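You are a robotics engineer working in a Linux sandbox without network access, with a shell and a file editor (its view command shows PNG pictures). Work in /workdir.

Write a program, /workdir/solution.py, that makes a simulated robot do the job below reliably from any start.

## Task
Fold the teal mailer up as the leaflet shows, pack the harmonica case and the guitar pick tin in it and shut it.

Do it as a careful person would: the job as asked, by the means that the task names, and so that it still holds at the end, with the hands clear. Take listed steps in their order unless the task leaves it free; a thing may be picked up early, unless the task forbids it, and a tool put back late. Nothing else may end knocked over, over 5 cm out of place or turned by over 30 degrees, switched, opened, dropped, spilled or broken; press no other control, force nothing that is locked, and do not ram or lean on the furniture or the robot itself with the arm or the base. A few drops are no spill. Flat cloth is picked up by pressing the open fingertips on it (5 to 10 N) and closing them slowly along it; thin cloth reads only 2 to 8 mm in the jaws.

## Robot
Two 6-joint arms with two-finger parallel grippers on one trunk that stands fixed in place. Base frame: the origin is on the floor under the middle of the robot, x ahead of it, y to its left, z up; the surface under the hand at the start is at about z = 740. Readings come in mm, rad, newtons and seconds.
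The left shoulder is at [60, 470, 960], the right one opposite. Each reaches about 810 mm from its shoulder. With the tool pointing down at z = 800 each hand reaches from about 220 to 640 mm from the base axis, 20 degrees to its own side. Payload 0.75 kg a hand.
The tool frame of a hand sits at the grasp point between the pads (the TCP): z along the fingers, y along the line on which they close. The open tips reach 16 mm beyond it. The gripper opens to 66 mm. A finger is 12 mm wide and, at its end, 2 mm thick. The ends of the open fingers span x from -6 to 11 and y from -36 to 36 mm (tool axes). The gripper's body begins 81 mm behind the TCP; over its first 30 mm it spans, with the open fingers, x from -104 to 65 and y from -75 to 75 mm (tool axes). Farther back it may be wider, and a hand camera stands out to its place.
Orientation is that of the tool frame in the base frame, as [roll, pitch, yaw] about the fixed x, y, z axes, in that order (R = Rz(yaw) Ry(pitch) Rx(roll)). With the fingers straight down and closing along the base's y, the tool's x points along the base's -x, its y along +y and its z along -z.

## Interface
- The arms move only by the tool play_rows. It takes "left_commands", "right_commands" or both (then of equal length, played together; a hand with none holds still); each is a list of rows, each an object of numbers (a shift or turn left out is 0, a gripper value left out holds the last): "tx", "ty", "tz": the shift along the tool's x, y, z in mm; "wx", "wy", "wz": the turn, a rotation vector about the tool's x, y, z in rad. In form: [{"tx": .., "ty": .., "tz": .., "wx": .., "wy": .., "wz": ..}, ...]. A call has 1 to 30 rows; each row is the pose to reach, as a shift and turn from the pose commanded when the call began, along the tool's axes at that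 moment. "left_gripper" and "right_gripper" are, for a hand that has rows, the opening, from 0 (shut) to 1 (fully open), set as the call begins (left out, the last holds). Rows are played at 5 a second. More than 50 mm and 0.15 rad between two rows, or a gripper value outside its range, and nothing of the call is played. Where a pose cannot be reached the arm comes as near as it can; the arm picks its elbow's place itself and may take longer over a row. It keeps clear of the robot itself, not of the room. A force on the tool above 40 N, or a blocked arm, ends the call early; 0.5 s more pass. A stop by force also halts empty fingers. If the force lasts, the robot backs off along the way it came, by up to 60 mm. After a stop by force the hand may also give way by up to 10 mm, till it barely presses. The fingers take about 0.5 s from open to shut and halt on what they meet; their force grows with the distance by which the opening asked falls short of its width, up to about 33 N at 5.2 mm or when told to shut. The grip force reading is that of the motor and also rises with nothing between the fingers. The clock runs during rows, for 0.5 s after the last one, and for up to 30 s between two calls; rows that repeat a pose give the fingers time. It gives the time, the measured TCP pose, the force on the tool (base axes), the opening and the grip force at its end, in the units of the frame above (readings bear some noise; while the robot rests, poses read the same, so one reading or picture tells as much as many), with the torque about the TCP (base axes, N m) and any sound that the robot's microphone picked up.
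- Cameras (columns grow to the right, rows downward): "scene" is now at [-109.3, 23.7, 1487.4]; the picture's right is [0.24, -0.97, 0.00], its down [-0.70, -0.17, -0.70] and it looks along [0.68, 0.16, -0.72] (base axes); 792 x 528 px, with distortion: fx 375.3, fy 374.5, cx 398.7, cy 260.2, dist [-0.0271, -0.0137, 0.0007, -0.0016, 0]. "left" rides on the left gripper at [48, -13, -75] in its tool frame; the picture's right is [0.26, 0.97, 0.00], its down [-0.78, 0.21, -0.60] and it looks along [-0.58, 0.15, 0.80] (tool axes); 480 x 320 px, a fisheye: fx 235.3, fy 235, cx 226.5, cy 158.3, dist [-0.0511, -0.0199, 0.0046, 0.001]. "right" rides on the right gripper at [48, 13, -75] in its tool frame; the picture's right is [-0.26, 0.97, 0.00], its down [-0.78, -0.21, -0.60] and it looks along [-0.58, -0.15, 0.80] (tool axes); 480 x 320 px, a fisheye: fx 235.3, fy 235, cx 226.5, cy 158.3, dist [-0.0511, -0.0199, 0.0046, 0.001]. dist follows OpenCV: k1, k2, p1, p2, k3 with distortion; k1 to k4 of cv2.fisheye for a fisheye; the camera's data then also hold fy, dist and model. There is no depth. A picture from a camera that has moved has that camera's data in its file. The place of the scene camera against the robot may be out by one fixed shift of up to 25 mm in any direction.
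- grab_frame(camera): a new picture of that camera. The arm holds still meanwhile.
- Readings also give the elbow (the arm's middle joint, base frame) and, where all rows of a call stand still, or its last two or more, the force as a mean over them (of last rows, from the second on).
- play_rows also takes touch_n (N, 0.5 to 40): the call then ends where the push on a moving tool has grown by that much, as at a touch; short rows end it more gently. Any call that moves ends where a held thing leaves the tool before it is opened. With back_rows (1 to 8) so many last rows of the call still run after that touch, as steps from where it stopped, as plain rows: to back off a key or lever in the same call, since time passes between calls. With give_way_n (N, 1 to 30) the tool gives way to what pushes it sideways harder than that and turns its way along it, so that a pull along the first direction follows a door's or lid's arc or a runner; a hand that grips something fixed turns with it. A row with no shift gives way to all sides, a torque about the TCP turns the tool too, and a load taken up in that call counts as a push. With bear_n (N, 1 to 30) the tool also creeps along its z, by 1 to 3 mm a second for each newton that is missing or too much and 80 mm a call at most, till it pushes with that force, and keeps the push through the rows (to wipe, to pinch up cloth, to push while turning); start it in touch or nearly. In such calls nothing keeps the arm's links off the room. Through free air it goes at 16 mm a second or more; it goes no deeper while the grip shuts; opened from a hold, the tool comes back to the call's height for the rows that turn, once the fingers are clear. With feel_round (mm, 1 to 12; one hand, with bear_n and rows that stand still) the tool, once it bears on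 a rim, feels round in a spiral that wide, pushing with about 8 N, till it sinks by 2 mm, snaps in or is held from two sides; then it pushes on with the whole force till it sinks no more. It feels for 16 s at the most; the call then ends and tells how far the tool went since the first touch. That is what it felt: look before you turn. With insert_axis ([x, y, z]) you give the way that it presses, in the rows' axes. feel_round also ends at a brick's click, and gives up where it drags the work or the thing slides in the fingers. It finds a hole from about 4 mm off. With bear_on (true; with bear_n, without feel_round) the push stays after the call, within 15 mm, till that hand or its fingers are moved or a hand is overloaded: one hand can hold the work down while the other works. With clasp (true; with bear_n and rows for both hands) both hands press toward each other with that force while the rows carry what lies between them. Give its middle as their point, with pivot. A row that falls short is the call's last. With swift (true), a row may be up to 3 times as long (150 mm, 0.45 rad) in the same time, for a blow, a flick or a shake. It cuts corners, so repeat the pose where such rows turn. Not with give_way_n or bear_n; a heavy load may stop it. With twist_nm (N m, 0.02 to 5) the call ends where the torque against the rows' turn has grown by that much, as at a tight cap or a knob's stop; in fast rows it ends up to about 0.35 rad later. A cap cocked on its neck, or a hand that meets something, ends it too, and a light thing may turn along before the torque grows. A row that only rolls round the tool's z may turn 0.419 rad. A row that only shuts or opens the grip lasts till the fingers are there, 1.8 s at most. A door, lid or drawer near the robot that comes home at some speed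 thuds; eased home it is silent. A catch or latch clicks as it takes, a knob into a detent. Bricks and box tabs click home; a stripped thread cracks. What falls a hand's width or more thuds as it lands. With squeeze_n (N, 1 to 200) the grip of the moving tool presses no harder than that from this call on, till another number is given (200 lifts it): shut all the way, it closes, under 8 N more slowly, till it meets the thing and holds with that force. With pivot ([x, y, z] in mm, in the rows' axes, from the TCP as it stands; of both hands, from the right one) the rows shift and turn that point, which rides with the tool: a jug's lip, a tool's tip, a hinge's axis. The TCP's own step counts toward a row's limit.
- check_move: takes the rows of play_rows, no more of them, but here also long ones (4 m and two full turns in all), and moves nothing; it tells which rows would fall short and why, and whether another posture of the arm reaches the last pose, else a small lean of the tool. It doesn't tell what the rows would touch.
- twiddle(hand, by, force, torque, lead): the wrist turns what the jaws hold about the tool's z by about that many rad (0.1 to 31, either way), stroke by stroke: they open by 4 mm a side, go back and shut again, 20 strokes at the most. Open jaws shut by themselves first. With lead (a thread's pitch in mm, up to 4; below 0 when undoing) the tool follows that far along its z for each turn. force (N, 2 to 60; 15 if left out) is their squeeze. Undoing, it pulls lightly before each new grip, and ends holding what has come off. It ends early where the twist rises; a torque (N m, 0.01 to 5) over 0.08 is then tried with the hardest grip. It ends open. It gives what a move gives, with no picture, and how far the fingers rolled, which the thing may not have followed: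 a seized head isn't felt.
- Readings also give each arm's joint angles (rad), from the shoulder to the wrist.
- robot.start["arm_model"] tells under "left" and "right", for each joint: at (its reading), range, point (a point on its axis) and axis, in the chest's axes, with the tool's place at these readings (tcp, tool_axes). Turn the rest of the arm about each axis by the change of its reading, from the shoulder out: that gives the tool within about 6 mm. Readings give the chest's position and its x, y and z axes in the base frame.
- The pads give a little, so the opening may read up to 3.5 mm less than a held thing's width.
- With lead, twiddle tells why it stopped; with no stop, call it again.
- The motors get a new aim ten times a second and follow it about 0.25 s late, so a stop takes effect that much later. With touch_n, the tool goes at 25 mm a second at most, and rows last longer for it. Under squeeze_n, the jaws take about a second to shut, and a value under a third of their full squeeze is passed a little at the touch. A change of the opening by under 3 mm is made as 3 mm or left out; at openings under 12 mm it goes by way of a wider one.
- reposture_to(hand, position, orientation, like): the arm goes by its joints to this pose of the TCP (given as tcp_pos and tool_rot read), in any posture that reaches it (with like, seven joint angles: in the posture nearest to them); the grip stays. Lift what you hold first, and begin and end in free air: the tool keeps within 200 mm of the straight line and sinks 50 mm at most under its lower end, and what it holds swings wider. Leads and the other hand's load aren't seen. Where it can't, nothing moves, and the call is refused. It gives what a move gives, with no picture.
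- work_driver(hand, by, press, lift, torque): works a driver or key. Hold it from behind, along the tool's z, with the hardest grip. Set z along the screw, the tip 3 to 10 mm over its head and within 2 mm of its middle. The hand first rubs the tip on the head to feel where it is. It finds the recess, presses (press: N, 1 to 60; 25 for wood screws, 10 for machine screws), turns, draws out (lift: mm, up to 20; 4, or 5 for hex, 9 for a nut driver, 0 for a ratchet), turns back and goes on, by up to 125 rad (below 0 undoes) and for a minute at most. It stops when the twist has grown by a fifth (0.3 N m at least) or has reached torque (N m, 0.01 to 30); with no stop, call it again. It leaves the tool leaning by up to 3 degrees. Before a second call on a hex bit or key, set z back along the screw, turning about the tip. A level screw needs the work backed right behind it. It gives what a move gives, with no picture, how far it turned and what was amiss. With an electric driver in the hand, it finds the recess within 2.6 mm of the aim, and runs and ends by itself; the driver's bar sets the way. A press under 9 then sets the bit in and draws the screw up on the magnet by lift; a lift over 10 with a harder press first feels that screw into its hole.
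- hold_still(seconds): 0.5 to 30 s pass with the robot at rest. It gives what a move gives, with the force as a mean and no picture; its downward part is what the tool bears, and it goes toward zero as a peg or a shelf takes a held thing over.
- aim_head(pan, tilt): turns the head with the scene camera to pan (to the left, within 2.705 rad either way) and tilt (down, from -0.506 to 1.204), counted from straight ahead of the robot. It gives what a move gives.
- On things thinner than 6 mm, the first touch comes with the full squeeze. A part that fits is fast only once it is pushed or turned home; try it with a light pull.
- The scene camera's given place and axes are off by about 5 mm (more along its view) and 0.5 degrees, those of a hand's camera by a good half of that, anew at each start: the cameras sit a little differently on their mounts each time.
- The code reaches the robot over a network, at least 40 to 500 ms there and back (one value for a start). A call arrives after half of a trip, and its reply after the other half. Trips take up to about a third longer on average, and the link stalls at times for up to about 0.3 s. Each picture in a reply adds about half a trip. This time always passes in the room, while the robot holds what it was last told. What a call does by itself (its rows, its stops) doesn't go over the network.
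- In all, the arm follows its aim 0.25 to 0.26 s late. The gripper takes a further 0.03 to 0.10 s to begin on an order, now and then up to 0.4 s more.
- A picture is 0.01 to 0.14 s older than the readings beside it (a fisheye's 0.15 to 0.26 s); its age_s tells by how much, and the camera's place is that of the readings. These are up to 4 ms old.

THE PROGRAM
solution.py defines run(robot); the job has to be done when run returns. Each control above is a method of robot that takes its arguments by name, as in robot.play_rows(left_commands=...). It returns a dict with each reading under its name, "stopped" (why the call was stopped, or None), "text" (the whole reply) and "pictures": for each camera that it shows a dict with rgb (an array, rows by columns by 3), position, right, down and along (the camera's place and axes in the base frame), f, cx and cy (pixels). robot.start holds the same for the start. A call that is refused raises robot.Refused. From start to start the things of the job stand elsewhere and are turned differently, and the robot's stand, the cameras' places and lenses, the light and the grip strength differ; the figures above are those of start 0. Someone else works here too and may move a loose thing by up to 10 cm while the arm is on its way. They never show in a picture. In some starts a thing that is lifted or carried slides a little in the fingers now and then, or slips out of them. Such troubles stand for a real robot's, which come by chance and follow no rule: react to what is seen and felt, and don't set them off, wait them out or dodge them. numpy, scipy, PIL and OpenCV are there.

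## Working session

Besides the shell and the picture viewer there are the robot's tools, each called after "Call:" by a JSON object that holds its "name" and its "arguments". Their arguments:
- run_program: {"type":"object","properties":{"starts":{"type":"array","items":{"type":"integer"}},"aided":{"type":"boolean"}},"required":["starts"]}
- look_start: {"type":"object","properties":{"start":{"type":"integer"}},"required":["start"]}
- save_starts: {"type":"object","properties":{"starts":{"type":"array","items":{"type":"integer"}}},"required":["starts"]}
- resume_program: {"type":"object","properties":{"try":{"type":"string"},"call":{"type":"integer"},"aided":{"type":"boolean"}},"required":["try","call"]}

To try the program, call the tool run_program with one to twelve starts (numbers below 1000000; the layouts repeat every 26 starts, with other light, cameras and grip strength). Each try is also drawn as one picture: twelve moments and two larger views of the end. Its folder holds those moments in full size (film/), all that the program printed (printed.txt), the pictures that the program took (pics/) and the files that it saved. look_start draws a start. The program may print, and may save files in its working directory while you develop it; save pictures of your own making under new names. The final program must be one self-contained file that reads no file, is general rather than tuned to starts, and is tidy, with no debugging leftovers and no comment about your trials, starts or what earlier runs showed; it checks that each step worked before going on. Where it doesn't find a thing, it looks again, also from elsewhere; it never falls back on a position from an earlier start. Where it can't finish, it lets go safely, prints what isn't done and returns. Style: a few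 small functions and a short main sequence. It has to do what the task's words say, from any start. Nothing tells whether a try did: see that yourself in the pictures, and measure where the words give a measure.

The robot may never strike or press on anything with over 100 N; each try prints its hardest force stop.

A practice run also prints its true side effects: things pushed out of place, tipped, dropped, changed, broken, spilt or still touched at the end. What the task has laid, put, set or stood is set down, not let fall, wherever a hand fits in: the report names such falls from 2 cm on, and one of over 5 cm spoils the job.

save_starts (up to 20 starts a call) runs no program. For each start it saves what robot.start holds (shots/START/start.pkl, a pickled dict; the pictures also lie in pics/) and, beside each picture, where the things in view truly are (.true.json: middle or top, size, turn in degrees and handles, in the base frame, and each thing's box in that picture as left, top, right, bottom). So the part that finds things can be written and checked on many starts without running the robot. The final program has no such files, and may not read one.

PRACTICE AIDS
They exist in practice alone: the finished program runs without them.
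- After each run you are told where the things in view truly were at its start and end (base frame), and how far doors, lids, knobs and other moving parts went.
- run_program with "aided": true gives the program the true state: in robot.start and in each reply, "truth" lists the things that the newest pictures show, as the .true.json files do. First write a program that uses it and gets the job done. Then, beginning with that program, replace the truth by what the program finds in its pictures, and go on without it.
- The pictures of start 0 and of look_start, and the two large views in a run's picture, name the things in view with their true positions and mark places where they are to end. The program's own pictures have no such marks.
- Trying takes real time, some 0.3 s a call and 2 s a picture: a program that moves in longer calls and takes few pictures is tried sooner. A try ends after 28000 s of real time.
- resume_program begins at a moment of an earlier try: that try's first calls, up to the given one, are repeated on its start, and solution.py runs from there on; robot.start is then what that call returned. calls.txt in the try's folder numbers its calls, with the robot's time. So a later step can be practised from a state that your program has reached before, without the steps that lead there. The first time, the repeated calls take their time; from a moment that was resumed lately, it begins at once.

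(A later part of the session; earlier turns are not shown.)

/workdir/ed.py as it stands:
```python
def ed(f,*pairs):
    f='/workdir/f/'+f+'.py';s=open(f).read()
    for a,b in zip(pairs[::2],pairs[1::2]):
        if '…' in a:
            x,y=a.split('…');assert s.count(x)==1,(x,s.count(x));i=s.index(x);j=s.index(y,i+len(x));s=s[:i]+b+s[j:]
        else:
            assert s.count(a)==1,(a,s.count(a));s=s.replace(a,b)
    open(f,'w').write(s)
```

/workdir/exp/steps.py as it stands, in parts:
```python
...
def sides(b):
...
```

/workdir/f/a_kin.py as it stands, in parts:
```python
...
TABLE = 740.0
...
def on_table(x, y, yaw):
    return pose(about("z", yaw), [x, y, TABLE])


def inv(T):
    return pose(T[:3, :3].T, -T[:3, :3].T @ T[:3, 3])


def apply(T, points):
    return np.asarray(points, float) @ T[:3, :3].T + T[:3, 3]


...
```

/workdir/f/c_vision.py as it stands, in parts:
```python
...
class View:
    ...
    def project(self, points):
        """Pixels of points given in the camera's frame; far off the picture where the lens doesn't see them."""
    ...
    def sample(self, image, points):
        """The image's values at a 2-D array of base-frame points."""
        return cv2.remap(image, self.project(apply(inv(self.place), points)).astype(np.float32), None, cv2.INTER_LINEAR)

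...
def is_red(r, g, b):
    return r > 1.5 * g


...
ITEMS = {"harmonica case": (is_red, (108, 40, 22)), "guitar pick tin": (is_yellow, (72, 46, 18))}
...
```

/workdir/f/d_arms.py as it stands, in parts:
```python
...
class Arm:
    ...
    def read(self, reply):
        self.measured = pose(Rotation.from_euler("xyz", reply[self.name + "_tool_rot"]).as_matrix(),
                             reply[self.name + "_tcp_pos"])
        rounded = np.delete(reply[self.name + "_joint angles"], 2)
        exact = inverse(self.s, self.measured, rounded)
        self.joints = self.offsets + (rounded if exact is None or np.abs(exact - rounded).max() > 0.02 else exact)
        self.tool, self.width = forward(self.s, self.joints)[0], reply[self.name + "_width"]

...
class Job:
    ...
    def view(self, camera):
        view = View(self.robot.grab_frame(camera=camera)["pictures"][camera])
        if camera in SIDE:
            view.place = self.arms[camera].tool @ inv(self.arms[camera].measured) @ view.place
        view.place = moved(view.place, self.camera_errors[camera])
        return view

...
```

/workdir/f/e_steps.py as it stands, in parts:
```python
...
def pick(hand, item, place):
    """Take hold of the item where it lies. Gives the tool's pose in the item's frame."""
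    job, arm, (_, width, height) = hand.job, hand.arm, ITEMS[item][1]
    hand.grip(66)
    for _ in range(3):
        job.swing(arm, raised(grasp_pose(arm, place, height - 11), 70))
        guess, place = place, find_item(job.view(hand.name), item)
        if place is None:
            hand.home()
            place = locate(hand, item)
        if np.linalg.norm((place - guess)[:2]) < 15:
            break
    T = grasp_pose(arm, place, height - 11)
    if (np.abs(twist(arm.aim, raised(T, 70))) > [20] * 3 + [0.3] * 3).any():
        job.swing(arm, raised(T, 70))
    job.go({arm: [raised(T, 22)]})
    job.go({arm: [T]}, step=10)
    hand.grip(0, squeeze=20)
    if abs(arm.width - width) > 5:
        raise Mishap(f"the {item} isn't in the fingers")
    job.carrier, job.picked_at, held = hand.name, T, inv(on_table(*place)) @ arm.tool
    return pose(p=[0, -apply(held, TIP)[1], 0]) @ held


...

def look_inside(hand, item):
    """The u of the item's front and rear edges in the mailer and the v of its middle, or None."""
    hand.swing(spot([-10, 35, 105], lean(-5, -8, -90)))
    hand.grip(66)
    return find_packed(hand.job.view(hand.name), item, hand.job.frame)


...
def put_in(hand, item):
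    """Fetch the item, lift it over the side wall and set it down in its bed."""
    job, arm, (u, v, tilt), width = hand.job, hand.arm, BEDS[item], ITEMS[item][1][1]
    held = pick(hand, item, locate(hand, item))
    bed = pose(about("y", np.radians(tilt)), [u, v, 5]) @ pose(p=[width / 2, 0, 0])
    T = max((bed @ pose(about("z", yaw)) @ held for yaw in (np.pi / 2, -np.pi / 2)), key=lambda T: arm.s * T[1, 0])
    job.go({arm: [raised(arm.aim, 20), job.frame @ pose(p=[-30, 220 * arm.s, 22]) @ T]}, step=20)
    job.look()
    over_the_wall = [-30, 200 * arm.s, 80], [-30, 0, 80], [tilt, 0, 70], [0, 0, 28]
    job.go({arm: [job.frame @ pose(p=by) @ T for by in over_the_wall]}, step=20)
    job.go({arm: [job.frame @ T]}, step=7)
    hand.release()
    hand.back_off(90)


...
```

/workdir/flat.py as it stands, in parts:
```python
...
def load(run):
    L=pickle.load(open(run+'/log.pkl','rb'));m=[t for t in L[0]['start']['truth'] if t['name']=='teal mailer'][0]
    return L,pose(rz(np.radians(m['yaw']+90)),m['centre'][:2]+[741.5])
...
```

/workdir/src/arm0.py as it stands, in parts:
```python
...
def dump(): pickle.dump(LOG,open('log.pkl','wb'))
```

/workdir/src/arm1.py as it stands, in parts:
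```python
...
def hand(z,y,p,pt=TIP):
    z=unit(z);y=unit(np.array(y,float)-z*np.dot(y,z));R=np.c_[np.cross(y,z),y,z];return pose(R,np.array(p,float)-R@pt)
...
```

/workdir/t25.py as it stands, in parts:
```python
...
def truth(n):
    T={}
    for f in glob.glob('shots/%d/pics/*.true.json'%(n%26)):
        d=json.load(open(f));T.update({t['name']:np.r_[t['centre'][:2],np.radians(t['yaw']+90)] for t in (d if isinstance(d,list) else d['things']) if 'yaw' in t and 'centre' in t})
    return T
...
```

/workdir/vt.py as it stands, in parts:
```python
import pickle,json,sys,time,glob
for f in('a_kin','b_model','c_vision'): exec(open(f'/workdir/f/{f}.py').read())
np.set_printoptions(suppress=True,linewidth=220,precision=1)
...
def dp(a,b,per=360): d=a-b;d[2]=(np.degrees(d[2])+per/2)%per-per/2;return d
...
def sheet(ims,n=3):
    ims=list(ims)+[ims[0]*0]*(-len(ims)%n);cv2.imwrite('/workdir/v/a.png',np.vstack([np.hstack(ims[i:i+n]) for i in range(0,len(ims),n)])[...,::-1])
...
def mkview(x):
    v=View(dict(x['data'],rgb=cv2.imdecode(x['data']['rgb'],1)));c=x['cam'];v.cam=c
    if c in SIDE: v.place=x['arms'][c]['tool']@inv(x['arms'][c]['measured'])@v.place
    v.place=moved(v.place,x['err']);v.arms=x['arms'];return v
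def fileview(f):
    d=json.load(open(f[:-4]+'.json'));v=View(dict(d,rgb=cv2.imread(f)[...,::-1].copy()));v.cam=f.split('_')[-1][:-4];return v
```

```bash
cd /workdir && cp -r f /tmp/f_before && python3 - <<'E'
from ed import ed
ed('c_vision','def is_red(r, g, b):…def lid_gap','''ITEMS = {"harmonica case": (108, 40, 22), "guitar pick tin": (72, 46, 18)}


def tint(rgb, name):
    """How far each pixel's hue lies from the table's brown toward the item's red or yellow."""
    red, yellow = np.moveaxis(-np.diff(np.log(rgb + 1e-3)), -1, 0)
    return red - 0.7 * np.abs(yellow) if name == "harmonica case" else 0.8 * yellow - 1.15 * np.abs(red)


def patches(mask):
    """The outlines of a mask's patches."""
    closed = cv2.morphologyEx(mask.astype(np.uint8), cv2.MORPH_CLOSE, np.ones((3, 3)))
    return cv2.findContours(closed, cv2.RETR_EXTERNAL, cv2.CHAIN_APPROX_SIMPLE)[0]


def find_item(view, name):
    """The item's place (x, y, yaw of its long side), or None: a patch of its colour that has its footprint."""
    (length, width, height), hue = ITEMS[name], tint(view.rgb, name)
    cells = np.dstack(np.meshgrid(np.arange(120, 680), np.arange(-650, 650), TABLE))
    for level in (0.25, 0.18, 0.34):
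        mask = cv2.drawContours(np.zeros(hue.shape, np.float32), patches(hue > level), -1, 1, cv2.FILLED)
        for patch in patches(np.minimum(*(view.sample(mask, cells + [0, 0, z]) for z in (2, height))) > 0.5):
            (x, y), sides, degrees = cv2.minAreaRect(patch)
            misfit = max(abs(max(sides) - length), abs(min(sides) - width))
            if misfit < 10 and cv2.contourArea(patch) > 0.65 * length * width:
                return np.array([x + 120, y - 650, np.radians(degrees + 90 * (sides[0] < sides[1]))])
    return None


def find_packed(view, name, frame):
    """How far the item's colour spreads in the folded mailer (least u, greatest u, middle v), or None."""
    length, width, height = ITEMS[name]
    cells = np.dstack(np.meshgrid(np.arange(-52, 53), np.arange(-78, 79), 3 + height))
    mask = np.zeros(cells.shape[:2], np.uint8)
    for patch in patches(tint(view.sample(view.rgb, apply(frame, cells)), name) > 0.25):
        cv2.fillPoly(mask, [cv2.convexHull(patch)], 1)
    u, v, _ = cells[cv2.medianBlur(mask, 7) > 0].T
    return (*np.percentile(u, [1, 99]), np.median(v)) if len(u) > 0.2 * length * width else None


''')
ed('e_steps','(_, width, height) = hand.job, hand.arm, ITEMS[item][1]','(_, width, height) = hand.job, hand.arm, ITEMS[item]','ITEMS[item][1][1]','ITEMS[item][1]')
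E
grep -n "ITEMS\|floor" f/*.py
cat > t26.py <<'E'
"old against new item finding on start pictures"
import sys
from vt import *
from t25 import truth
from multiprocessing import Pool
OLD={}
for f in('a_kin','b_model','c_vision'): exec(open(f'/workdir/f052/{f}.py').read(),OLD)
def one(d):
    n=int(d[6:]);T=truth(n);out=[]
    for c in('scene','left','right'):
        v=fileview(d+'/pics/000_%s.png'%c)
        for name in ITEMS:
            r=[]
            for F in(OLD['find_item'],find_item):
                p=F(v,name);r.append(None if p is None else dp(p,T[name],180))
            out.append((n,c,name,r))
    return out
if __name__=='__main__':
    R=sum(Pool(8).map(one,glob.glob('shots/*')),[])
    for c in('scene','left','right'):
        for name in ITEMS:
            X=[r for r in R if r[1]==c and r[2]==name]
            print(c,name,len(X),'old',sum(r[3][0] is not None for r in X),'new',sum(r[3][1] is not None for r in X),'lost',[r[0] for r in X if r[3][0] is not None and r[3][1] is None])
            for k in(0,1):
                E=np.array([r[3][k] for r in X if r[3][k] is not None])
                if len(E): print('   ',E.mean(0),E.std(0),np.abs(E).max(0))
            D=np.array([r[3][1]-r[3][0] for r in X if r[3][0] is not None and r[3][1] is not None])
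            if len(D): print('    diff',np.abs(D).max(0))
E
nproc; python3 t26.py
```

```text
f/c_vision.py:172:ITEMS = {"harmonica case": (108, 40, 22), "guitar pick tin": (72, 46, 18)}
f/c_vision.py:189:    (length, width, height), hue = ITEMS[name], tint(view.rgb, name)
f/c_vision.py:203:    length, width, height = ITEMS[name]
f/e_steps.py:80:    job, arm, (_, width, height) = hand.job, hand.arm, ITEMS[item]
f/e_steps.py:562:    job, arm, (u, v, tilt), width = hand.job, hand.arm, BEDS[item], ITEMS[item][1]
2
scene harmonica case 86 old 83 new 83 lost []
    [9.5 7.  0.2] [7.8 7.5 0.8] [30.8 26.   2.6]
    [9.9 7.7 0.3] [7.7 7.5 0.7] [30.7 26.1  2.3]
    diff [1.8 3.  2.6]
scene guitar pick tin 86 old 73 new 86 lost []
    [ 6.6 -5.6  0.7] [24.2 14.3  4.5] [189.6 113.   35.7]
    [10.5 -5.5  0.1] [7.8 7.  1.2] [30.3 21.2  3.3]
    diff [207.3 104.9  35.8]
left harmonica case 86 old 62 new 69 lost []
    [-2.1 -4.4 -0.1] [13.8 15.9  2.4] [40.6 35.7  5.7]
    [-4.2 -3.8 -0.3] [16.1 15.7  2.2] [56.6 35.9  5.7]
    diff [1.8 1.7 3.6]
left guitar pick tin 86 old 13 new 17 lost [546]
    [16.6  4.6  8.6] [67.5 51.9 21.6] [245.2 153.4  80.1]
    [15.5 60.6 -2.6] [ 61.4 230.8  10.1] [253.8 965.7  36.4]
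    diff [  8.7   6.7 116.6]
right harmonica case 86 old 8 new 10 lost []
    [ 3.7 -9.6  0.2] [29.9 34.2  2.7] [61.4 64.1  4.6]
    [  4.7 -11.8   0.8] [27.8 36.6  2.3] [61.7 67.5  3.5]
    diff [0.8 3.2 2.8]
right guitar pick tin 86 old 71 new 71 lost [12]
    [ 1.7 -4.   2.3] [48.3 23.2 12.2] [302.7 148.3  86.5]
    [-2.  -3.8  1.1] [36.8 32.   5.3] [293.9 241.   38.3]
    diff [299.  143.6  88.5]
```

```bash
cd /workdir && cat >> t26.py <<'E'
    ims=[]
    for n,c,name,r in R:
        bad=[k for k in(0,1) if r[k] is not None and np.abs(r[k][:2]).max()>75]
        if bad:
            print(n,c,name,r)
            v=fileview('shots/%d/pics/000_%s.png'%(n,c));im=v.lens['rgb'].copy()
            for k in bad:
                p=truth(n)[name][:2]+r[k][:2];x=v.project(apply(inv(v.place),[*p,750]));cv2.circle(im,tuple(map(int,x)),14+6*k,(255,0,255) if k else (0,0,255),1)
            ims.append(cv2.resize(im,(480,320)))
    if ims: sheet(ims[:9],3)
E
python3 t26.py | tail -12
```

```text
    diff [0.8 3.2 2.8]
right guitar pick tin 86 old 71 new 71 lost [12]
    [ 1.7 -4.   2.3] [48.3 23.2 12.2] [302.7 148.3  86.5]
    [-2.  -3.8  1.1] [36.8 32.   5.3] [293.9 241.   38.3]
    diff [299.  143.6  88.5]
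521 left guitar pick tin [array([ 245.2, -153.4,   80.1]), array([ 253.8, -146.7,  -36.4])]
516 left guitar pick tin [None, array([ 27.7, 965.7,   2.3])]
527 right guitar pick tin [array([ 302.7, -148.3,   86.5]), array([ 3.7, -4.7, -2. ])]
526 scene guitar pick tin [array([-189.6, -113. ,   35.7]), array([17.8, -8. , -0.1])]
15 right guitar pick tin [None, array([-293.9, -241. ,   38.3])]
12 right guitar pick tin [array([-199.,  -23.,   -9.]), None]
518 right guitar pick tin [array([-157.3,  -35.1,   52.5]), array([11.1,  5.7,  4.3])]
```

View /workdir/v/a.png

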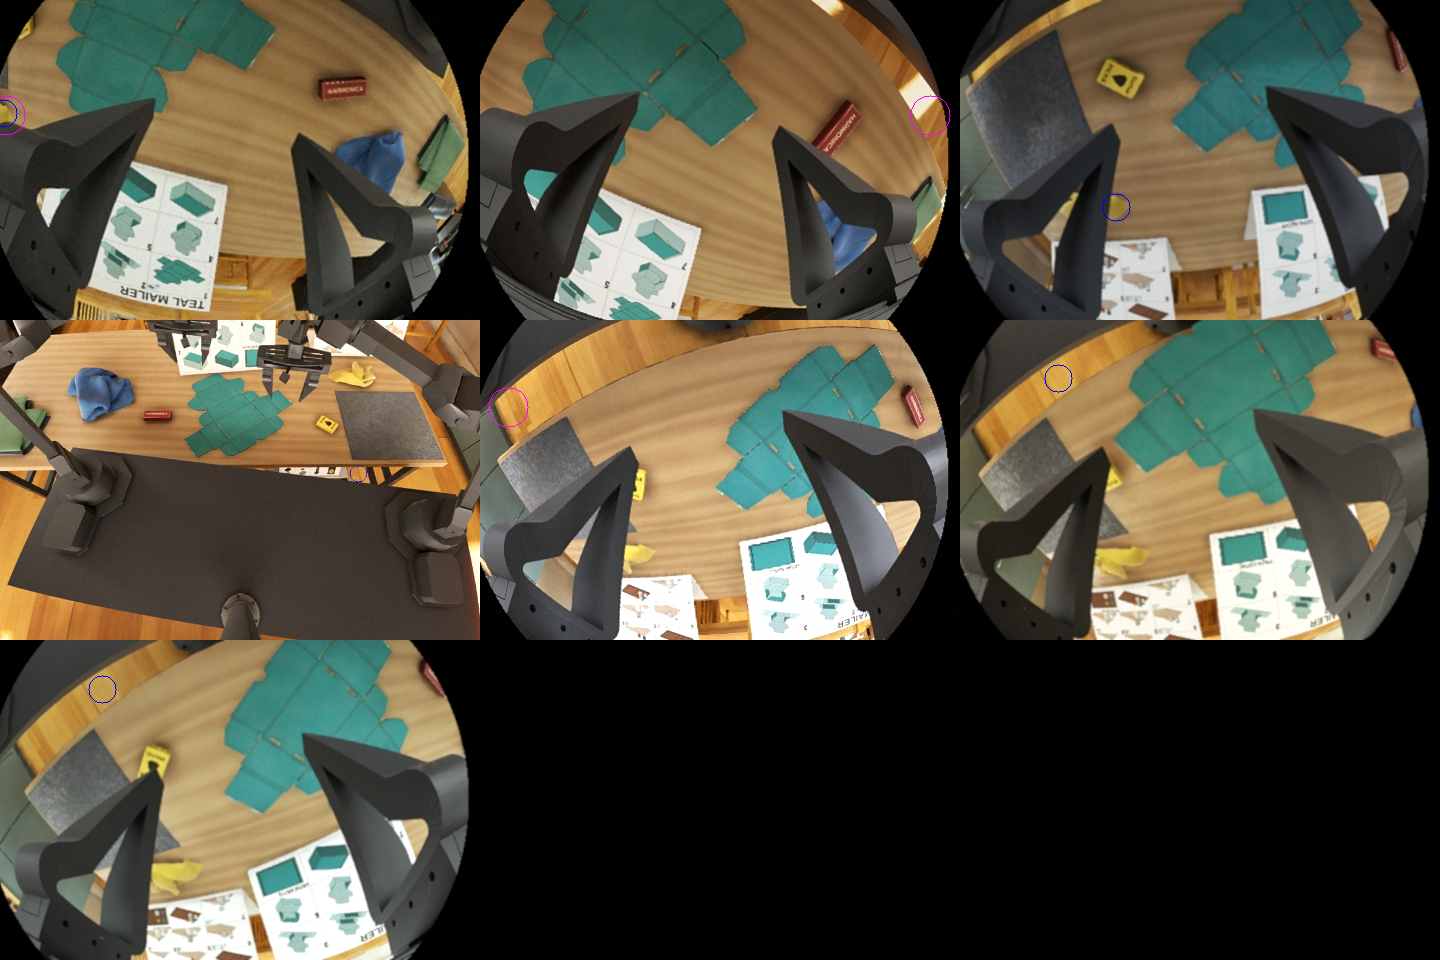

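```bash
cd /workdir && python3 - <<'E'
from ed import ed
ed('c_vision','def find_item(view, name):…def find_packed','''def print_contrast(view, place, height):
    """How much the brightness varies over the middle of a top at this place."""
    middle = np.dstack(np.meshgrid(np.arange(-22, 23), np.arange(-13, 14), height))
    dark, light = np.percentile(view.sample(view.rgb, apply(on_table(*place), middle))[..., 1], [8, 92])
    return light / (dark + 1)


def find_item(view, name):
    """The item's place (x, y, yaw of its long side), or None: a printed patch of its colour and footprint."""
    (length, width, height), hue = ITEMS[name], tint(view.rgb, name)
    cells = np.dstack(np.meshgrid(np.arange(120, 680), np.arange(-650, 650), TABLE))
    for level in (0.25, 0.18, 0.34):
        mask = cv2.drawContours(np.zeros(hue.shape, np.float32), patches(hue > level), -1, 1, cv2.FILLED)
        for patch in patches(np.minimum(*(view.sample(mask, cells + [0, 0, z]) for z in (2, height))) > 0.5):
            (x, y), sides, degrees = cv2.minAreaRect(patch)
            place = np.array([x + 120, y - 650, np.radians(degrees + 90 * (sides[0] < sides[1]))])
            fits = np.allclose(sorted(sides), [width, length], atol=10) and cv2.contourArea(patch) > 0.65 * length * width
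            if fits and print_contrast(view, place, height) > 1.0:
                return place
    return None


''')
E
cat > t27.py <<'E'
from vt import *
from t25 import truth
from multiprocessing import Pool
def one(d):
    n=int(d[6:]);T=truth(n);out=[]
    for c in('scene','left','right'):
        v=fileview(d+'/pics/000_%s.png'%c)
        for name in ITEMS:
            p=find_item(v,name)
            if p is not None: out.append((n,c,name,np.abs(dp(p,T[name],180)[:2]).max()<75,print_contrast(v,p,ITEMS[name][2])))
    return out
if __name__=='__main__':
    R=sum(Pool(2).map(one,glob.glob('shots/*')),[]);np.set_printoptions(precision=2)
    for c in('scene','left','right'):
        for name in ITEMS:
            X=[r for r in R if r[1]==c and r[2]==name]
            print(c,name,np.percentile([r[4] for r in X if r[3]],[0,5,50,100]),[(r[0],round(r[4],2)) for r in X if not r[3]])
E
python3 t27.py
```

```text
scene harmonica case [2.19 2.24 2.63 3.27] []
scene guitar pick tin [2.85 2.99 4.09 4.86] []
left harmonica case [2.1  2.28 2.61 3.94] []
left guitar pick tin [  1.99   2.12   2.74 203.64] [(521, np.float64(2.02)), (516, np.float64(1.09))]
right harmonica case [1.61 1.66 1.82 2.26] []
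right guitar pick tin [3.37 3.71 4.31 5.34] [(15, np.float64(1.08))]
```

```bash
cd /workdir && python3 - <<'E'
from ed import ed
ed('c_vision','''            fits = np.allclose(sorted(sides), [width, length], atol=10) and cv2.contourArea(patch) > 0.65 * length * width
            if fits and print_contrast(view, place, height) > 1.0:''','''            if (np.allclose(sorted(sides), [width, length], atol=10) and cv2.contourArea(patch) > 0.65 * length * width
                    and print_contrast(view, place, height) > 1.35):''')
E
cat f/z_dev.py; ls runs | tail -40; ls runs/052_start140/pics | head -70; cat runs/052_start140/printed.txt; cat regress.py
```

```text
# ======== development only
import pickle, traceback
np.set_printoptions(suppress=True,linewidth=220,precision=1)
TN={'back':'back wall','front':'front wall','lid':'lid','flap':'tuck flap'}
for _h in SIDE: TN.update({_h+' outer':_h+' outer wall',_h+' top':_h+' wall top',_h+' inner':_h+' inner wall',_h+' wing':_h+' lid wing',_h+' front ear':_h+' front ear',_h+' back ear':_h+' back ear'})
LOG=[];DEV=dict(step='',job=None,truth=None,t=0)
class Stop(BaseException): pass
def snap(job): return dict(t=DEV['t'],step=DEV['step'],place=job.place.copy(),angles=dict(job.angles),arms={n:dict(tool=a.tool,aim=a.aim,push=a.push,width=a.width,joints=a.joints,offsets=a.offsets,measured=a.measured) for n,a in job.arms.items()})
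class Proxy:
    def __init__(s,r): s.r=r
    def __getattr__(s,k):
        f=getattr(s.r,k)
        if k in('start','Refused'): return f
        def g(**a):
            try: r=f(**a)
            except s.r.Refused as e: LOG.append(dict(kind='note',text='REFUSED %s %s'%(k,e),t=DEV['t']));raise
            DEV['t']=r.get('time_s',DEV['t'])
            if k=='grab_frame':
                DEV['truth']=r.get('truth');DEV['n']=DEV.get('n',0)+1
                LOG.append(dict(snap(DEV['job']),kind='pic',cam=a['camera'],data=dict(r['pictures'][a['camera']],rgb=cv2.imencode('.png',r['pictures'][a['camera']]['rgb'])[1]),truth=r.get('truth'),err=DEV['job'].camera_errors[a['camera']]))
            return r
        return g
def wrap(o,name):
    def deco(f):
        old=getattr(o,name);setattr(o,name,lambda *a,**k:f(old,*a,**k))
    return deco
@wrap(Job,'take')
def _(old,job,reply,*a):
    try: old(job,reply,*a)
    finally:
        st=[f for f in traceback.extract_stack() if f.filename==__file__ and f.name in globals() and f.name not in('run','attempt','_')]
        LOG.append(dict(snap(job),kind='move',where='%s:%d'%(st[-1].name,st[-1].lineno-globals()[st[-1].name].__code__.co_firstlineno) if st else '',reply={k:v for k,v in reply.items() if k not in('pictures','truth')}))
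        if DEV['step'].startswith(TRACE): job.robot.grab_frame(camera='scene')
@wrap(Job,'look')
def _(old,job,*d):
    before=snap(job);ok=False
    try: old(job,*d);ok=True
    finally: LOG.append(dict(snap(job),kind='look',before=before,doubt=d,ok=ok,holder=job.holder))
@wrap(Job,'__init__')
def _(old,job,robot): old(job,robot);DEV['job']=job
_attempt=attempt;_run=run
def attempt(job,name,step,*a):
    global RESUME
    if RESUME:
        if not name.startswith(RESUME['step']): return True
        job.place=np.array(RESUME['place']);job.angles=RESUME['angles'];job.camera_errors={k:np.array(v) for k,v in RESUME['err'].items()}
        for n,arm in job.arms.items(): arm.offsets=np.array(RESUME['offsets'][n])
        DEV['step']='resume';job.wait(.5);job.both.relax();RESUME=None
        for h in job.hands.values():
            if h.tip()[2]<100: h.back_off(100)
            h.home()
        job.look()
    DEV['step']=name
    def once(*a):
        try: step(*a)
        except Exception as e:
            LOG.append(dict(kind='note',text='MISHAP %s: %r'%(name,e),t=DEV['t']));DEV['bad']=DEV.get('bad',0)+1
            if DEV['bad']>MISHAPS: job.robot.grab_frame(camera='scene');raise Stop
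            raise
    ok=_attempt(job,name,step if step is survey else once,*a)
    if name.startswith(LAST): EXTRA(job);raise Stop
    return ok
def run(robot):
    try: _run(Proxy(robot))
    except Stop: pass
    except Exception: LOG.append(dict(kind='note',text=traceback.format_exc(),t=DEV['t']));print(traceback.format_exc()[-600:])
    finally: pickle.dump(LOG,open('log.pkl','wb'))
RESUME=None;TRACE=('-',);LAST='-';MISHAPS=5;EXTRA=lambda job:0
__file__=run.__code__.co_filename
049_start1
049_start17
049_start2
049_start21
049_start3
049_start4
049_start6
049_start8
050_start10
050_start11
050_start12
050_start14
050_start15
050_start18
050_start19
050_start23
051_start104
051_start105
051_start106
051_start107
051_start108
051_start109
051_start110
051_start111
051_start112
051_start113
051_start117
051_start120
052_start140
052_start141
052_start142
052_start144
052_start145
052_start147
052_start148
052_start150
052_start151
052_start152
052_start154
052_start155
000_left.json
000_left.png
000_right.json
000_right.png
000_scene.json
000_scene.png
005_scene.json
005_scene.png
007_left.json
007_left.png
009_left.json
009_left.png
012_left.json
012_left.png
015_left.json
015_left.png
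017_left.json
017_left.png
020_left.json
020_left.png
022_right.json
022_right.png
024_right.json
024_right.png
027_right.json
027_right.png
030_right.json
030_right.png
032_right.json
032_right.png
035_right.json
035_right.png
037_scene.json
037_scene.png
039_scene.json
039_scene.png
041_left.json
041_left.png
043_left.json
043_left.png
046_left.json
046_left.png
050_right.json
050_right.png
052_right.json
052_right.png
054_right.json
054_right.png
057_scene.json
057_scene.png
058_left.json
058_left.png
059_right.json
059_right.png
060_scene.json
060_scene.png
062_left.json
062_left.png
064_left.json
064_left.png
067_left.json
067_left.png
071_right.json
071_right.png
073_right.json
073_right.png
075_right.json
075_right.png
078_scene.json
078_scene.png
move the harmonica case aside: the harmonica case isn't seen
move the harmonica case aside: the harmonica case isn't seen
move the harmonica case aside: the harmonica case isn't seen
move the harmonica case aside: the harmonica case isn't seen
Not done: move the harmonica case aside, move the pick tin aside, fold the back wall, fold the front wall, fold the left back ear, fold the left front ear, fold the right back ear, fold the right front ear, raise the right side, raise the left side, fold the side walls, seat the side walls, fold the tuck flap, fold the left wing, fold the right wing, pack the pick tin, push the pick tin forward, pack the harmonica case, shut the lid
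"regress.py FILE RUN OUT: run a program on logged replies (real vision) and save its calls"
import pickle,sys,numpy as np,cv2
g={};exec(open(sys.argv[1]).read(),g)
L=pickle.load(open('/workdir/runs/'+sys.argv[2]+'/log.pkl','rb'));Q=[e for e in L if e['kind'] in('pic','move') or e['kind']=='note' and e['text'].startswith('REFUSED')];C=[]
def flat(v): return [y for x in (v.values() if isinstance(v,dict) else v) for y in flat(x)] if isinstance(v,(dict,list)) else [] if isinstance(v,str) else [v]
class R:
    class Refused(Exception): pass
    start=pickle.load(open('/workdir/shots/%d/start.pkl'%(int(sys.argv[2].split('start')[1])%26),'rb'))
    def aim_head(s,**k): pass
    def grab_frame(s,camera):
        e=Q.pop(0);assert e['kind']=='pic' and e['cam']==camera,(e['kind'],e['t'])
        return dict(pictures={camera:dict(e['data'],rgb=cv2.imdecode(e['data']['rgb'],1))})
    def move(s,**k):
        e=Q.pop(0);C.append((e.get('where'),np.array(flat(dict(sorted(k.items()))))))
        if e['kind']=='note': raise s.Refused('x')
        assert e['kind']=='move',e['t'];return e['reply']
    play_rows=reposture_to=hold_still=move
try: g['run'](R())
finally: pickle.dump(C,open(sys.argv[3],'wb'));print(len(C),'calls, left',len(Q))
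```

```bash
cd /workdir && cat > t28.py <<'E'
"old against new item finding on logged pictures"
from vt import *
import os
from multiprocessing import Pool
OLD={}
for f in('a_kin','b_model','c_vision'): exec(open(f'/workdir/f052/{f}.py').read(),OLD)
def one(d):
    L=pickle.load(open(d,'rb'));out=[];w=''
    for i,e in enumerate(L):
        if e['kind']=='move': w=e.get('where','')
        if e['kind']=='pic' and e.get('step','').startswith(('move the','pack the','push the')):
            name='harmonica case' if 'harm' in e['step'] else 'guitar pick tin';v=mkview(e)
            if w.startswith('look_inside'):
                fr=on_table(*e['place']);out.append((d[5:-8],i,'in',name,OLD['find_packed'](v,name,fr),find_packed(v,name,fr)))
            else: out.append((d[5:-8],i,'scene' if e['cam']=='scene' else 'close' if w.startswith(('pick','park')) else 'far',name,OLD['find_item'](v,name),find_item(v,name)))
    return out
if __name__=='__main__':
    R=sum(Pool(2).map(one,sorted(glob.glob('runs/049*/log.pkl')+glob.glob('runs/05[01]*/log.pkl'))),[]);pickle.dump(R,open('/tmp/t28.pkl','wb'))
    for c in('scene','close','far','in'):
        for name in ITEMS:
            X=[r for r in R if r[2]==c and r[3]==name]
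            print(c,name,len(X),'old',sum(r[4] is not None for r in X),'new',sum(r[5] is not None for r in X),'lost',[r[:2] for r in X if r[4] is not None and r[5] is None],'won',[r[:2] for r in X if r[4] is None and r[5] is not None][:6])
            D=np.array([np.subtract(r[5],r[4]) if c=='in' else dp(r[5],r[4],180) for r in X if r[4] is not None and r[5] is not None])
            if len(D): print('    diff',D.mean(0),D.std(0),np.abs(D).max(0))
E
time python3 t28.py
python3 - <<'E'
import os;os.chdir('/workdir')
from vt import *
from t25 import truth
print(truth(140))
for f in sorted(glob.glob('runs/052_start140/pics/0[345]*.png')):
    v=fileview(f);print(f[-14:],[find_item(v,n) for n in ITEMS])
E
```

```text
scene harmonica case 116 old 20 new 42 lost [] won [('049_start1', 668), ('049_start17', 678), ('049_start2', 728), ('049_start21', 714), ('049_start3', 697), ('049_start4', 647)]
    diff [0.4 0.6 0.1] [0.7 0.5 0.9] [1.5 1.7 2.2]
scene guitar pick tin 145 old 56 new 56 lost [] won []
    diff [-0.4 -0.6  0.3] [1.6 1.1 2.4] [5.5 3.2 6.3]
close harmonica case 78 old 78 new 78 lost [] won []
    diff [ 0.1 -0.1  0. ] [0.3 0.2 0.3] [1.  0.6 1. ]
close guitar pick tin 86 old 85 new 86 lost [] won [('051_start112', 47)]
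    diff [-0.2 -0.1 -0. ] [0.7 0.5 0.6] [2.9 1.6 2.3]
far harmonica case 159 old 39 new 45 lost [] won [('050_start14', 31), ('050_start19', 31), ('050_start19', 568), ('050_start23', 629), ('051_start104', 655), ('051_start120', 609)]
    diff [-0.  -0.2 -0.1] [0.2 0.4 0.5] [0.5 1.6 1.6]
far guitar pick tin 207 old 52 new 60 lost [('049_start17', 606), ('049_start3', 641)] won [('049_start1', 624), ('049_start2', 684), ('049_start21', 670), ('049_start3', 653), ('049_start4', 603), ('050_start10', 557)]
    diff [-2.3 11.6 -0. ] [15.  79.6  0.8] [107.5 568.5   2.4]
in harmonica case 57 old 28 new 28 lost [] won []
    diff [0.3 0.4 1.5] [0.8 0.5 1.4] [2. 1. 6.]
in guitar pick tin 115 old 85 new 85 lost [] won []
    diff [-0.5 -0.2 -0.2] [0.5 0.4 0.5] [1.1 1.  1. ]
{'teal mailer': array([285. , -74. ,   0.5]), 'harmonica case': array([410. , 313. ,   2.6]), 'guitar pick tin': array([ 310. , -355. ,   -0.9])}
/030_right.png [None, None]
/032_right.png [None, array([ 325.8, -355.2,    2.4])]
/035_right.png [array([342.1, 303.8,   2.9]), None]
/037_scene.png [None, array([ 325.5, -349.1,    2.3])]
/039_scene.png [None, array([ 325. , -349.4,    2.3])]
s/041_left.png [None, None]
s/043_left.png [array([404.2, 308.8,   2.7]), None]
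s/046_left.png [array([404.3, 304.2,   2.6]), None]
/050_right.png [None, array([ 292.1, -367.8,    2.4])]
/052_right.png [None, array([ 299.6, -356.5,    2.4])]
/054_right.png [None, None]
/057_scene.png [None, array([ 325.1, -350.2,    2.2])]
s/058_left.png [None, array([ 340.5, -380.3,    2.5])]
/059_right.png [array([346.8, 315.4,   2.9]), None]
real	1m53.982s
user	2m53.925s
sys	0m28.615s
```

```bash
cd /workdir && python3 - <<'E'
import pickle,numpy as np
np.set_printoptions(suppress=True,precision=1)
R=pickle.load(open('/tmp/t28.pkl','rb'))
for r in R:
    if r[2]=='far' and r[4] is not None and (r[5] is None or np.abs(r[4]-r[5])[:2].max()>10): print(r)
# all new hits: plausibility
for name in('harmonica case','guitar pick tin'):
    P=np.array([r[5] for r in R if r[2]!='in' and r[3]==name and r[5] is not None]);print(name,P.min(0),P.max(0))
    print([(r[0],r[1],r[2],r[5]) for r in R if r[2]!='in' and r[3]==name and r[5] is not None and r[1]>300 and np.abs(np.abs(r[5][:2])-[420,425]).max()>40])
E
```

```text
('049_start17', 606, 'far', 'guitar pick tin', array([ 512. , -615. ,    1.6]), None)
('049_start17', 634, 'far', 'guitar pick tin', array([ 512. , -615.5,    1.6]), array([404.5, -47. ,   1.6]))
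('049_start3', 641, 'far', 'guitar pick tin', array([ 389. , -338. ,    1.6]), None)
harmonica case [226.9  12.    0.2] [476.  485.6   3.1]
[('049_start1', 668, 'scene', array([425.5,  12. ,   1.6])), ('049_start17', 678, 'scene', array([425.6,  17. ,   1.6])), ('049_start2', 728, 'scene', array([426. ,  19. ,   1.6])), ('049_start21', 714, 'scene', array([426. ,  14.5,   1.6])), ('049_start3', 697, 'scene', array([426.5,  17.5,   1.6])), ('049_start4', 647, 'scene', array([422.9,  12. ,   1.6])), ('049_start6', 749, 'scene', array([430. ,  12. ,   1.6])), ('050_start10', 605, 'far', array([419.8, 365.6,   2.4])), ('050_start10', 608, 'close', array([418. , 360.3,   2.4])), ('050_start11', 603, 'scene', array([423.5,  13. ,   1.6])), ('050_start12', 578, 'scene', array([424.5,  20.5,   1.5])), ('050_start14', 582, 'scene', array([429. ,  12.5,   1.6])), ('050_start18', 578, 'scene', array([426.5,  17.5,   1.6])), ('050_start19', 568, 'far', array([431.9, 340.1,   1.5])), ('050_start19', 578, 'scene', array([424.5,  20. ,   1.6])), ('050_start23', 629, 'far', array([420.5, 338.6,   1.6])), ('050_start23', 639, 'scene', array([419.8,  13.6,   1.5])), ('051_start104', 655, 'far', array([428. , 347.5,   1.6])), ('051_start104', 665, 'scene', array([430. ,  17. ,   1.6])), ('051_start105', 599, 'scene', array([428.5,  13. ,   1.6])), ('051_start106', 580, 'scene', array([427.6,  15.7,   1.5])), ('051_start108', 654, 'scene', array([426.1,  12.6,   1.5])), ('051_start111', 602, 'scene', array([423.5,  12. ,   1.6])), ('051_start112', 588, 'scene', array([426.5,  13.5,   1.6])), ('051_start117', 598, 'scene', array([429. ,  15. ,   1.6])), ('051_start120', 609, 'far', array([417.1, 339.4,   1.6])), ('051_start120', 619, 'scene', array([422. ,  16. ,   1.6]))]
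guitar pick tin [ 289.3 -426.5    0. ] [486.3 -28.    3.1]
[('049_start1', 623, 'scene', array([406. , -35. ,   1.6])), ('049_start1', 624, 'far', array([405.3, -50.3,   1.5])), ('049_start17', 605, 'scene', array([ 332.3, -412. ,    0.4])), ('049_start17', 613, 'scene', array([ 332.3, -412.1,    0.4])), ('049_start17', 616, 'close', array([ 330.9, -411.9,    0.4])), ('049_start17', 633, 'scene', array([405.5, -29. ,   1.6])), ('049_start17', 634, 'far', array([404.5, -47. ,   1.6])), ('049_start2', 683, 'scene', array([407.9, -33.4,   1.7])), ('049_start2', 684, 'far', array([404.6, -53.5,   1.6])), ('049_start21', 669, 'scene', array([408.5, -31.5,   1.6])), ('049_start21', 670, 'far', array([408. , -49.5,   1.6])), ('049_start3', 652, 'scene', array([408.1, -31. ,   1.7])), ('049_start3', 653, 'far', array([405.8, -51.1,   1.5])), ('049_start4', 602, 'scene', array([409.8, -36.2,   1.7])), ('049_start4', 603, 'far', array([404.8, -55. ,   1.6])), ('049_start6', 704, 'scene', array([409. , -37. ,   1.6])), ('049_start6', 705, 'far', array([409. , -56.5,   1.6])), ('049_start8', 702, 'scene', array([409.4, -35.6,   1.7])), ('050_start10', 556, 'scene', array([402. , -29.5,   1.6])), ('050_start10', 557, 'far', array([402.5, -48. ,   1.6])), ('050_start11', 558, 'scene', array([405.5, -37. ,   1.6])), ('050_start11', 559, 'far', array([405. , -54. ,   1.6])), ('050_start12', 533, 'scene', array([403.5, -29.5,   1.6])), ('050_start12', 534, 'far', array([403.5, -49.5,   1.6])), ('050_start14', 537, 'scene', array([408. , -39. ,   1.6])), ('050_start14', 538, 'far', array([406.5, -57. ,   1.6])), ('050_start15', 552, 'scene', array([404.8, -33.6,   1.6])), ('050_start15', 553, 'far', array([402. , -51. ,   1.6])), ('050_start18', 522, 'far', array([ 385.9, -350.3,    1.4])),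 ('050_start18', 533, 'scene', array([406. , -34.5,   1.6])), ('050_start18', 534, 'far', array([406. , -52.5,   1.6])), ('050_start19', 526, 'scene', array([403. , -28. ,   1.6])), ('050_start19', 527, 'far', array([405.4, -44.9,   1.5])), ('050_start23', 594, 'scene', array([405.5, -33.5,   1.6])), ('050_start23', 595, 'far', array([405. , -54.5,   1.6])), ('051_start104', 620, 'scene', array([408. , -35.5,   1.6])), ('051_start104', 621, 'far', array([408. , -50.5,   1.6])), ('051_start105', 554, 'scene', array([406. , -37.5,   1.6])), ('051_start105', 555, 'far', array([407.5, -54.5,   1.6])), ('051_start106', 535, 'scene', array([406.5, -30. ,   1.6])), ('051_start106', 536, 'far', array([402. , -45.5,   1.6])), ('051_start107', 536, 'scene', array([407. , -33. ,   1.6])), ('051_start107', 537, 'far', array([407.6, -51.8,   1.6])), ('051_start108', 609, 'scene', array([408.7, -33.2,   1.6])), ('051_start108', 610, 'far', array([406.5, -50. ,   1.6])), ('051_start109', 522, 'far', array([ 379.1, -336.2,    1.5])), ('051_start109', 533, 'scene', array([407. , -31.5,   1.6])), ('051_start109', 534, 'far', array([407.4, -46. ,   1.5])), ('051_start110', 518, 'scene', array([406.5, -31.5,   1.6])), ('051_start111', 557, 'scene', array([405.4, -35.8,   1.6])), ('051_start111', 558, 'far', array([402.5, -52.5,   1.6])), ('051_start112', 543, 'scene', array([408.5, -35. ,   1.6])), ('051_start112', 544, 'far', array([408. , -55.8,   1.5])), ('051_start113', 530, 'scene', array([403.5, -34.5,   1.6])), ('051_start113', 531, 'far', array([404. , -54. ,   1.6])), ('051_start117', 553, 'scene', array([411.3, -36.9,   1.6])), ('051_start117', 554, 'far', array([407.5, -54.5,   1.6])), ('051_start120', 545, 'far', array([ 471.3, -421.8,    0.1])), ('051_start120', 554, 'far', array([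 465.6, -413.8,    0.2])), ('051_start120', 557, 'close', array([ 466.2, -413.5,    0.1])), ('051_start120', 574, 'scene', array([405.7, -34.6,   1.7]))]
```

```bash
cd /workdir && ./build final && wc -l solution.py && awk 'length>120' solution.py | wc -l && python3 regress.py solution.py 051_start110 /tmp/B.pkl; rm -rf f053; cp -r f f053; df -h /workdir | tail -1
```

```text
1574 solution.py
0
The mailer is packed and shut.
492 calls, left 0
/dev/vda        252G   12G   70G  15% /
```

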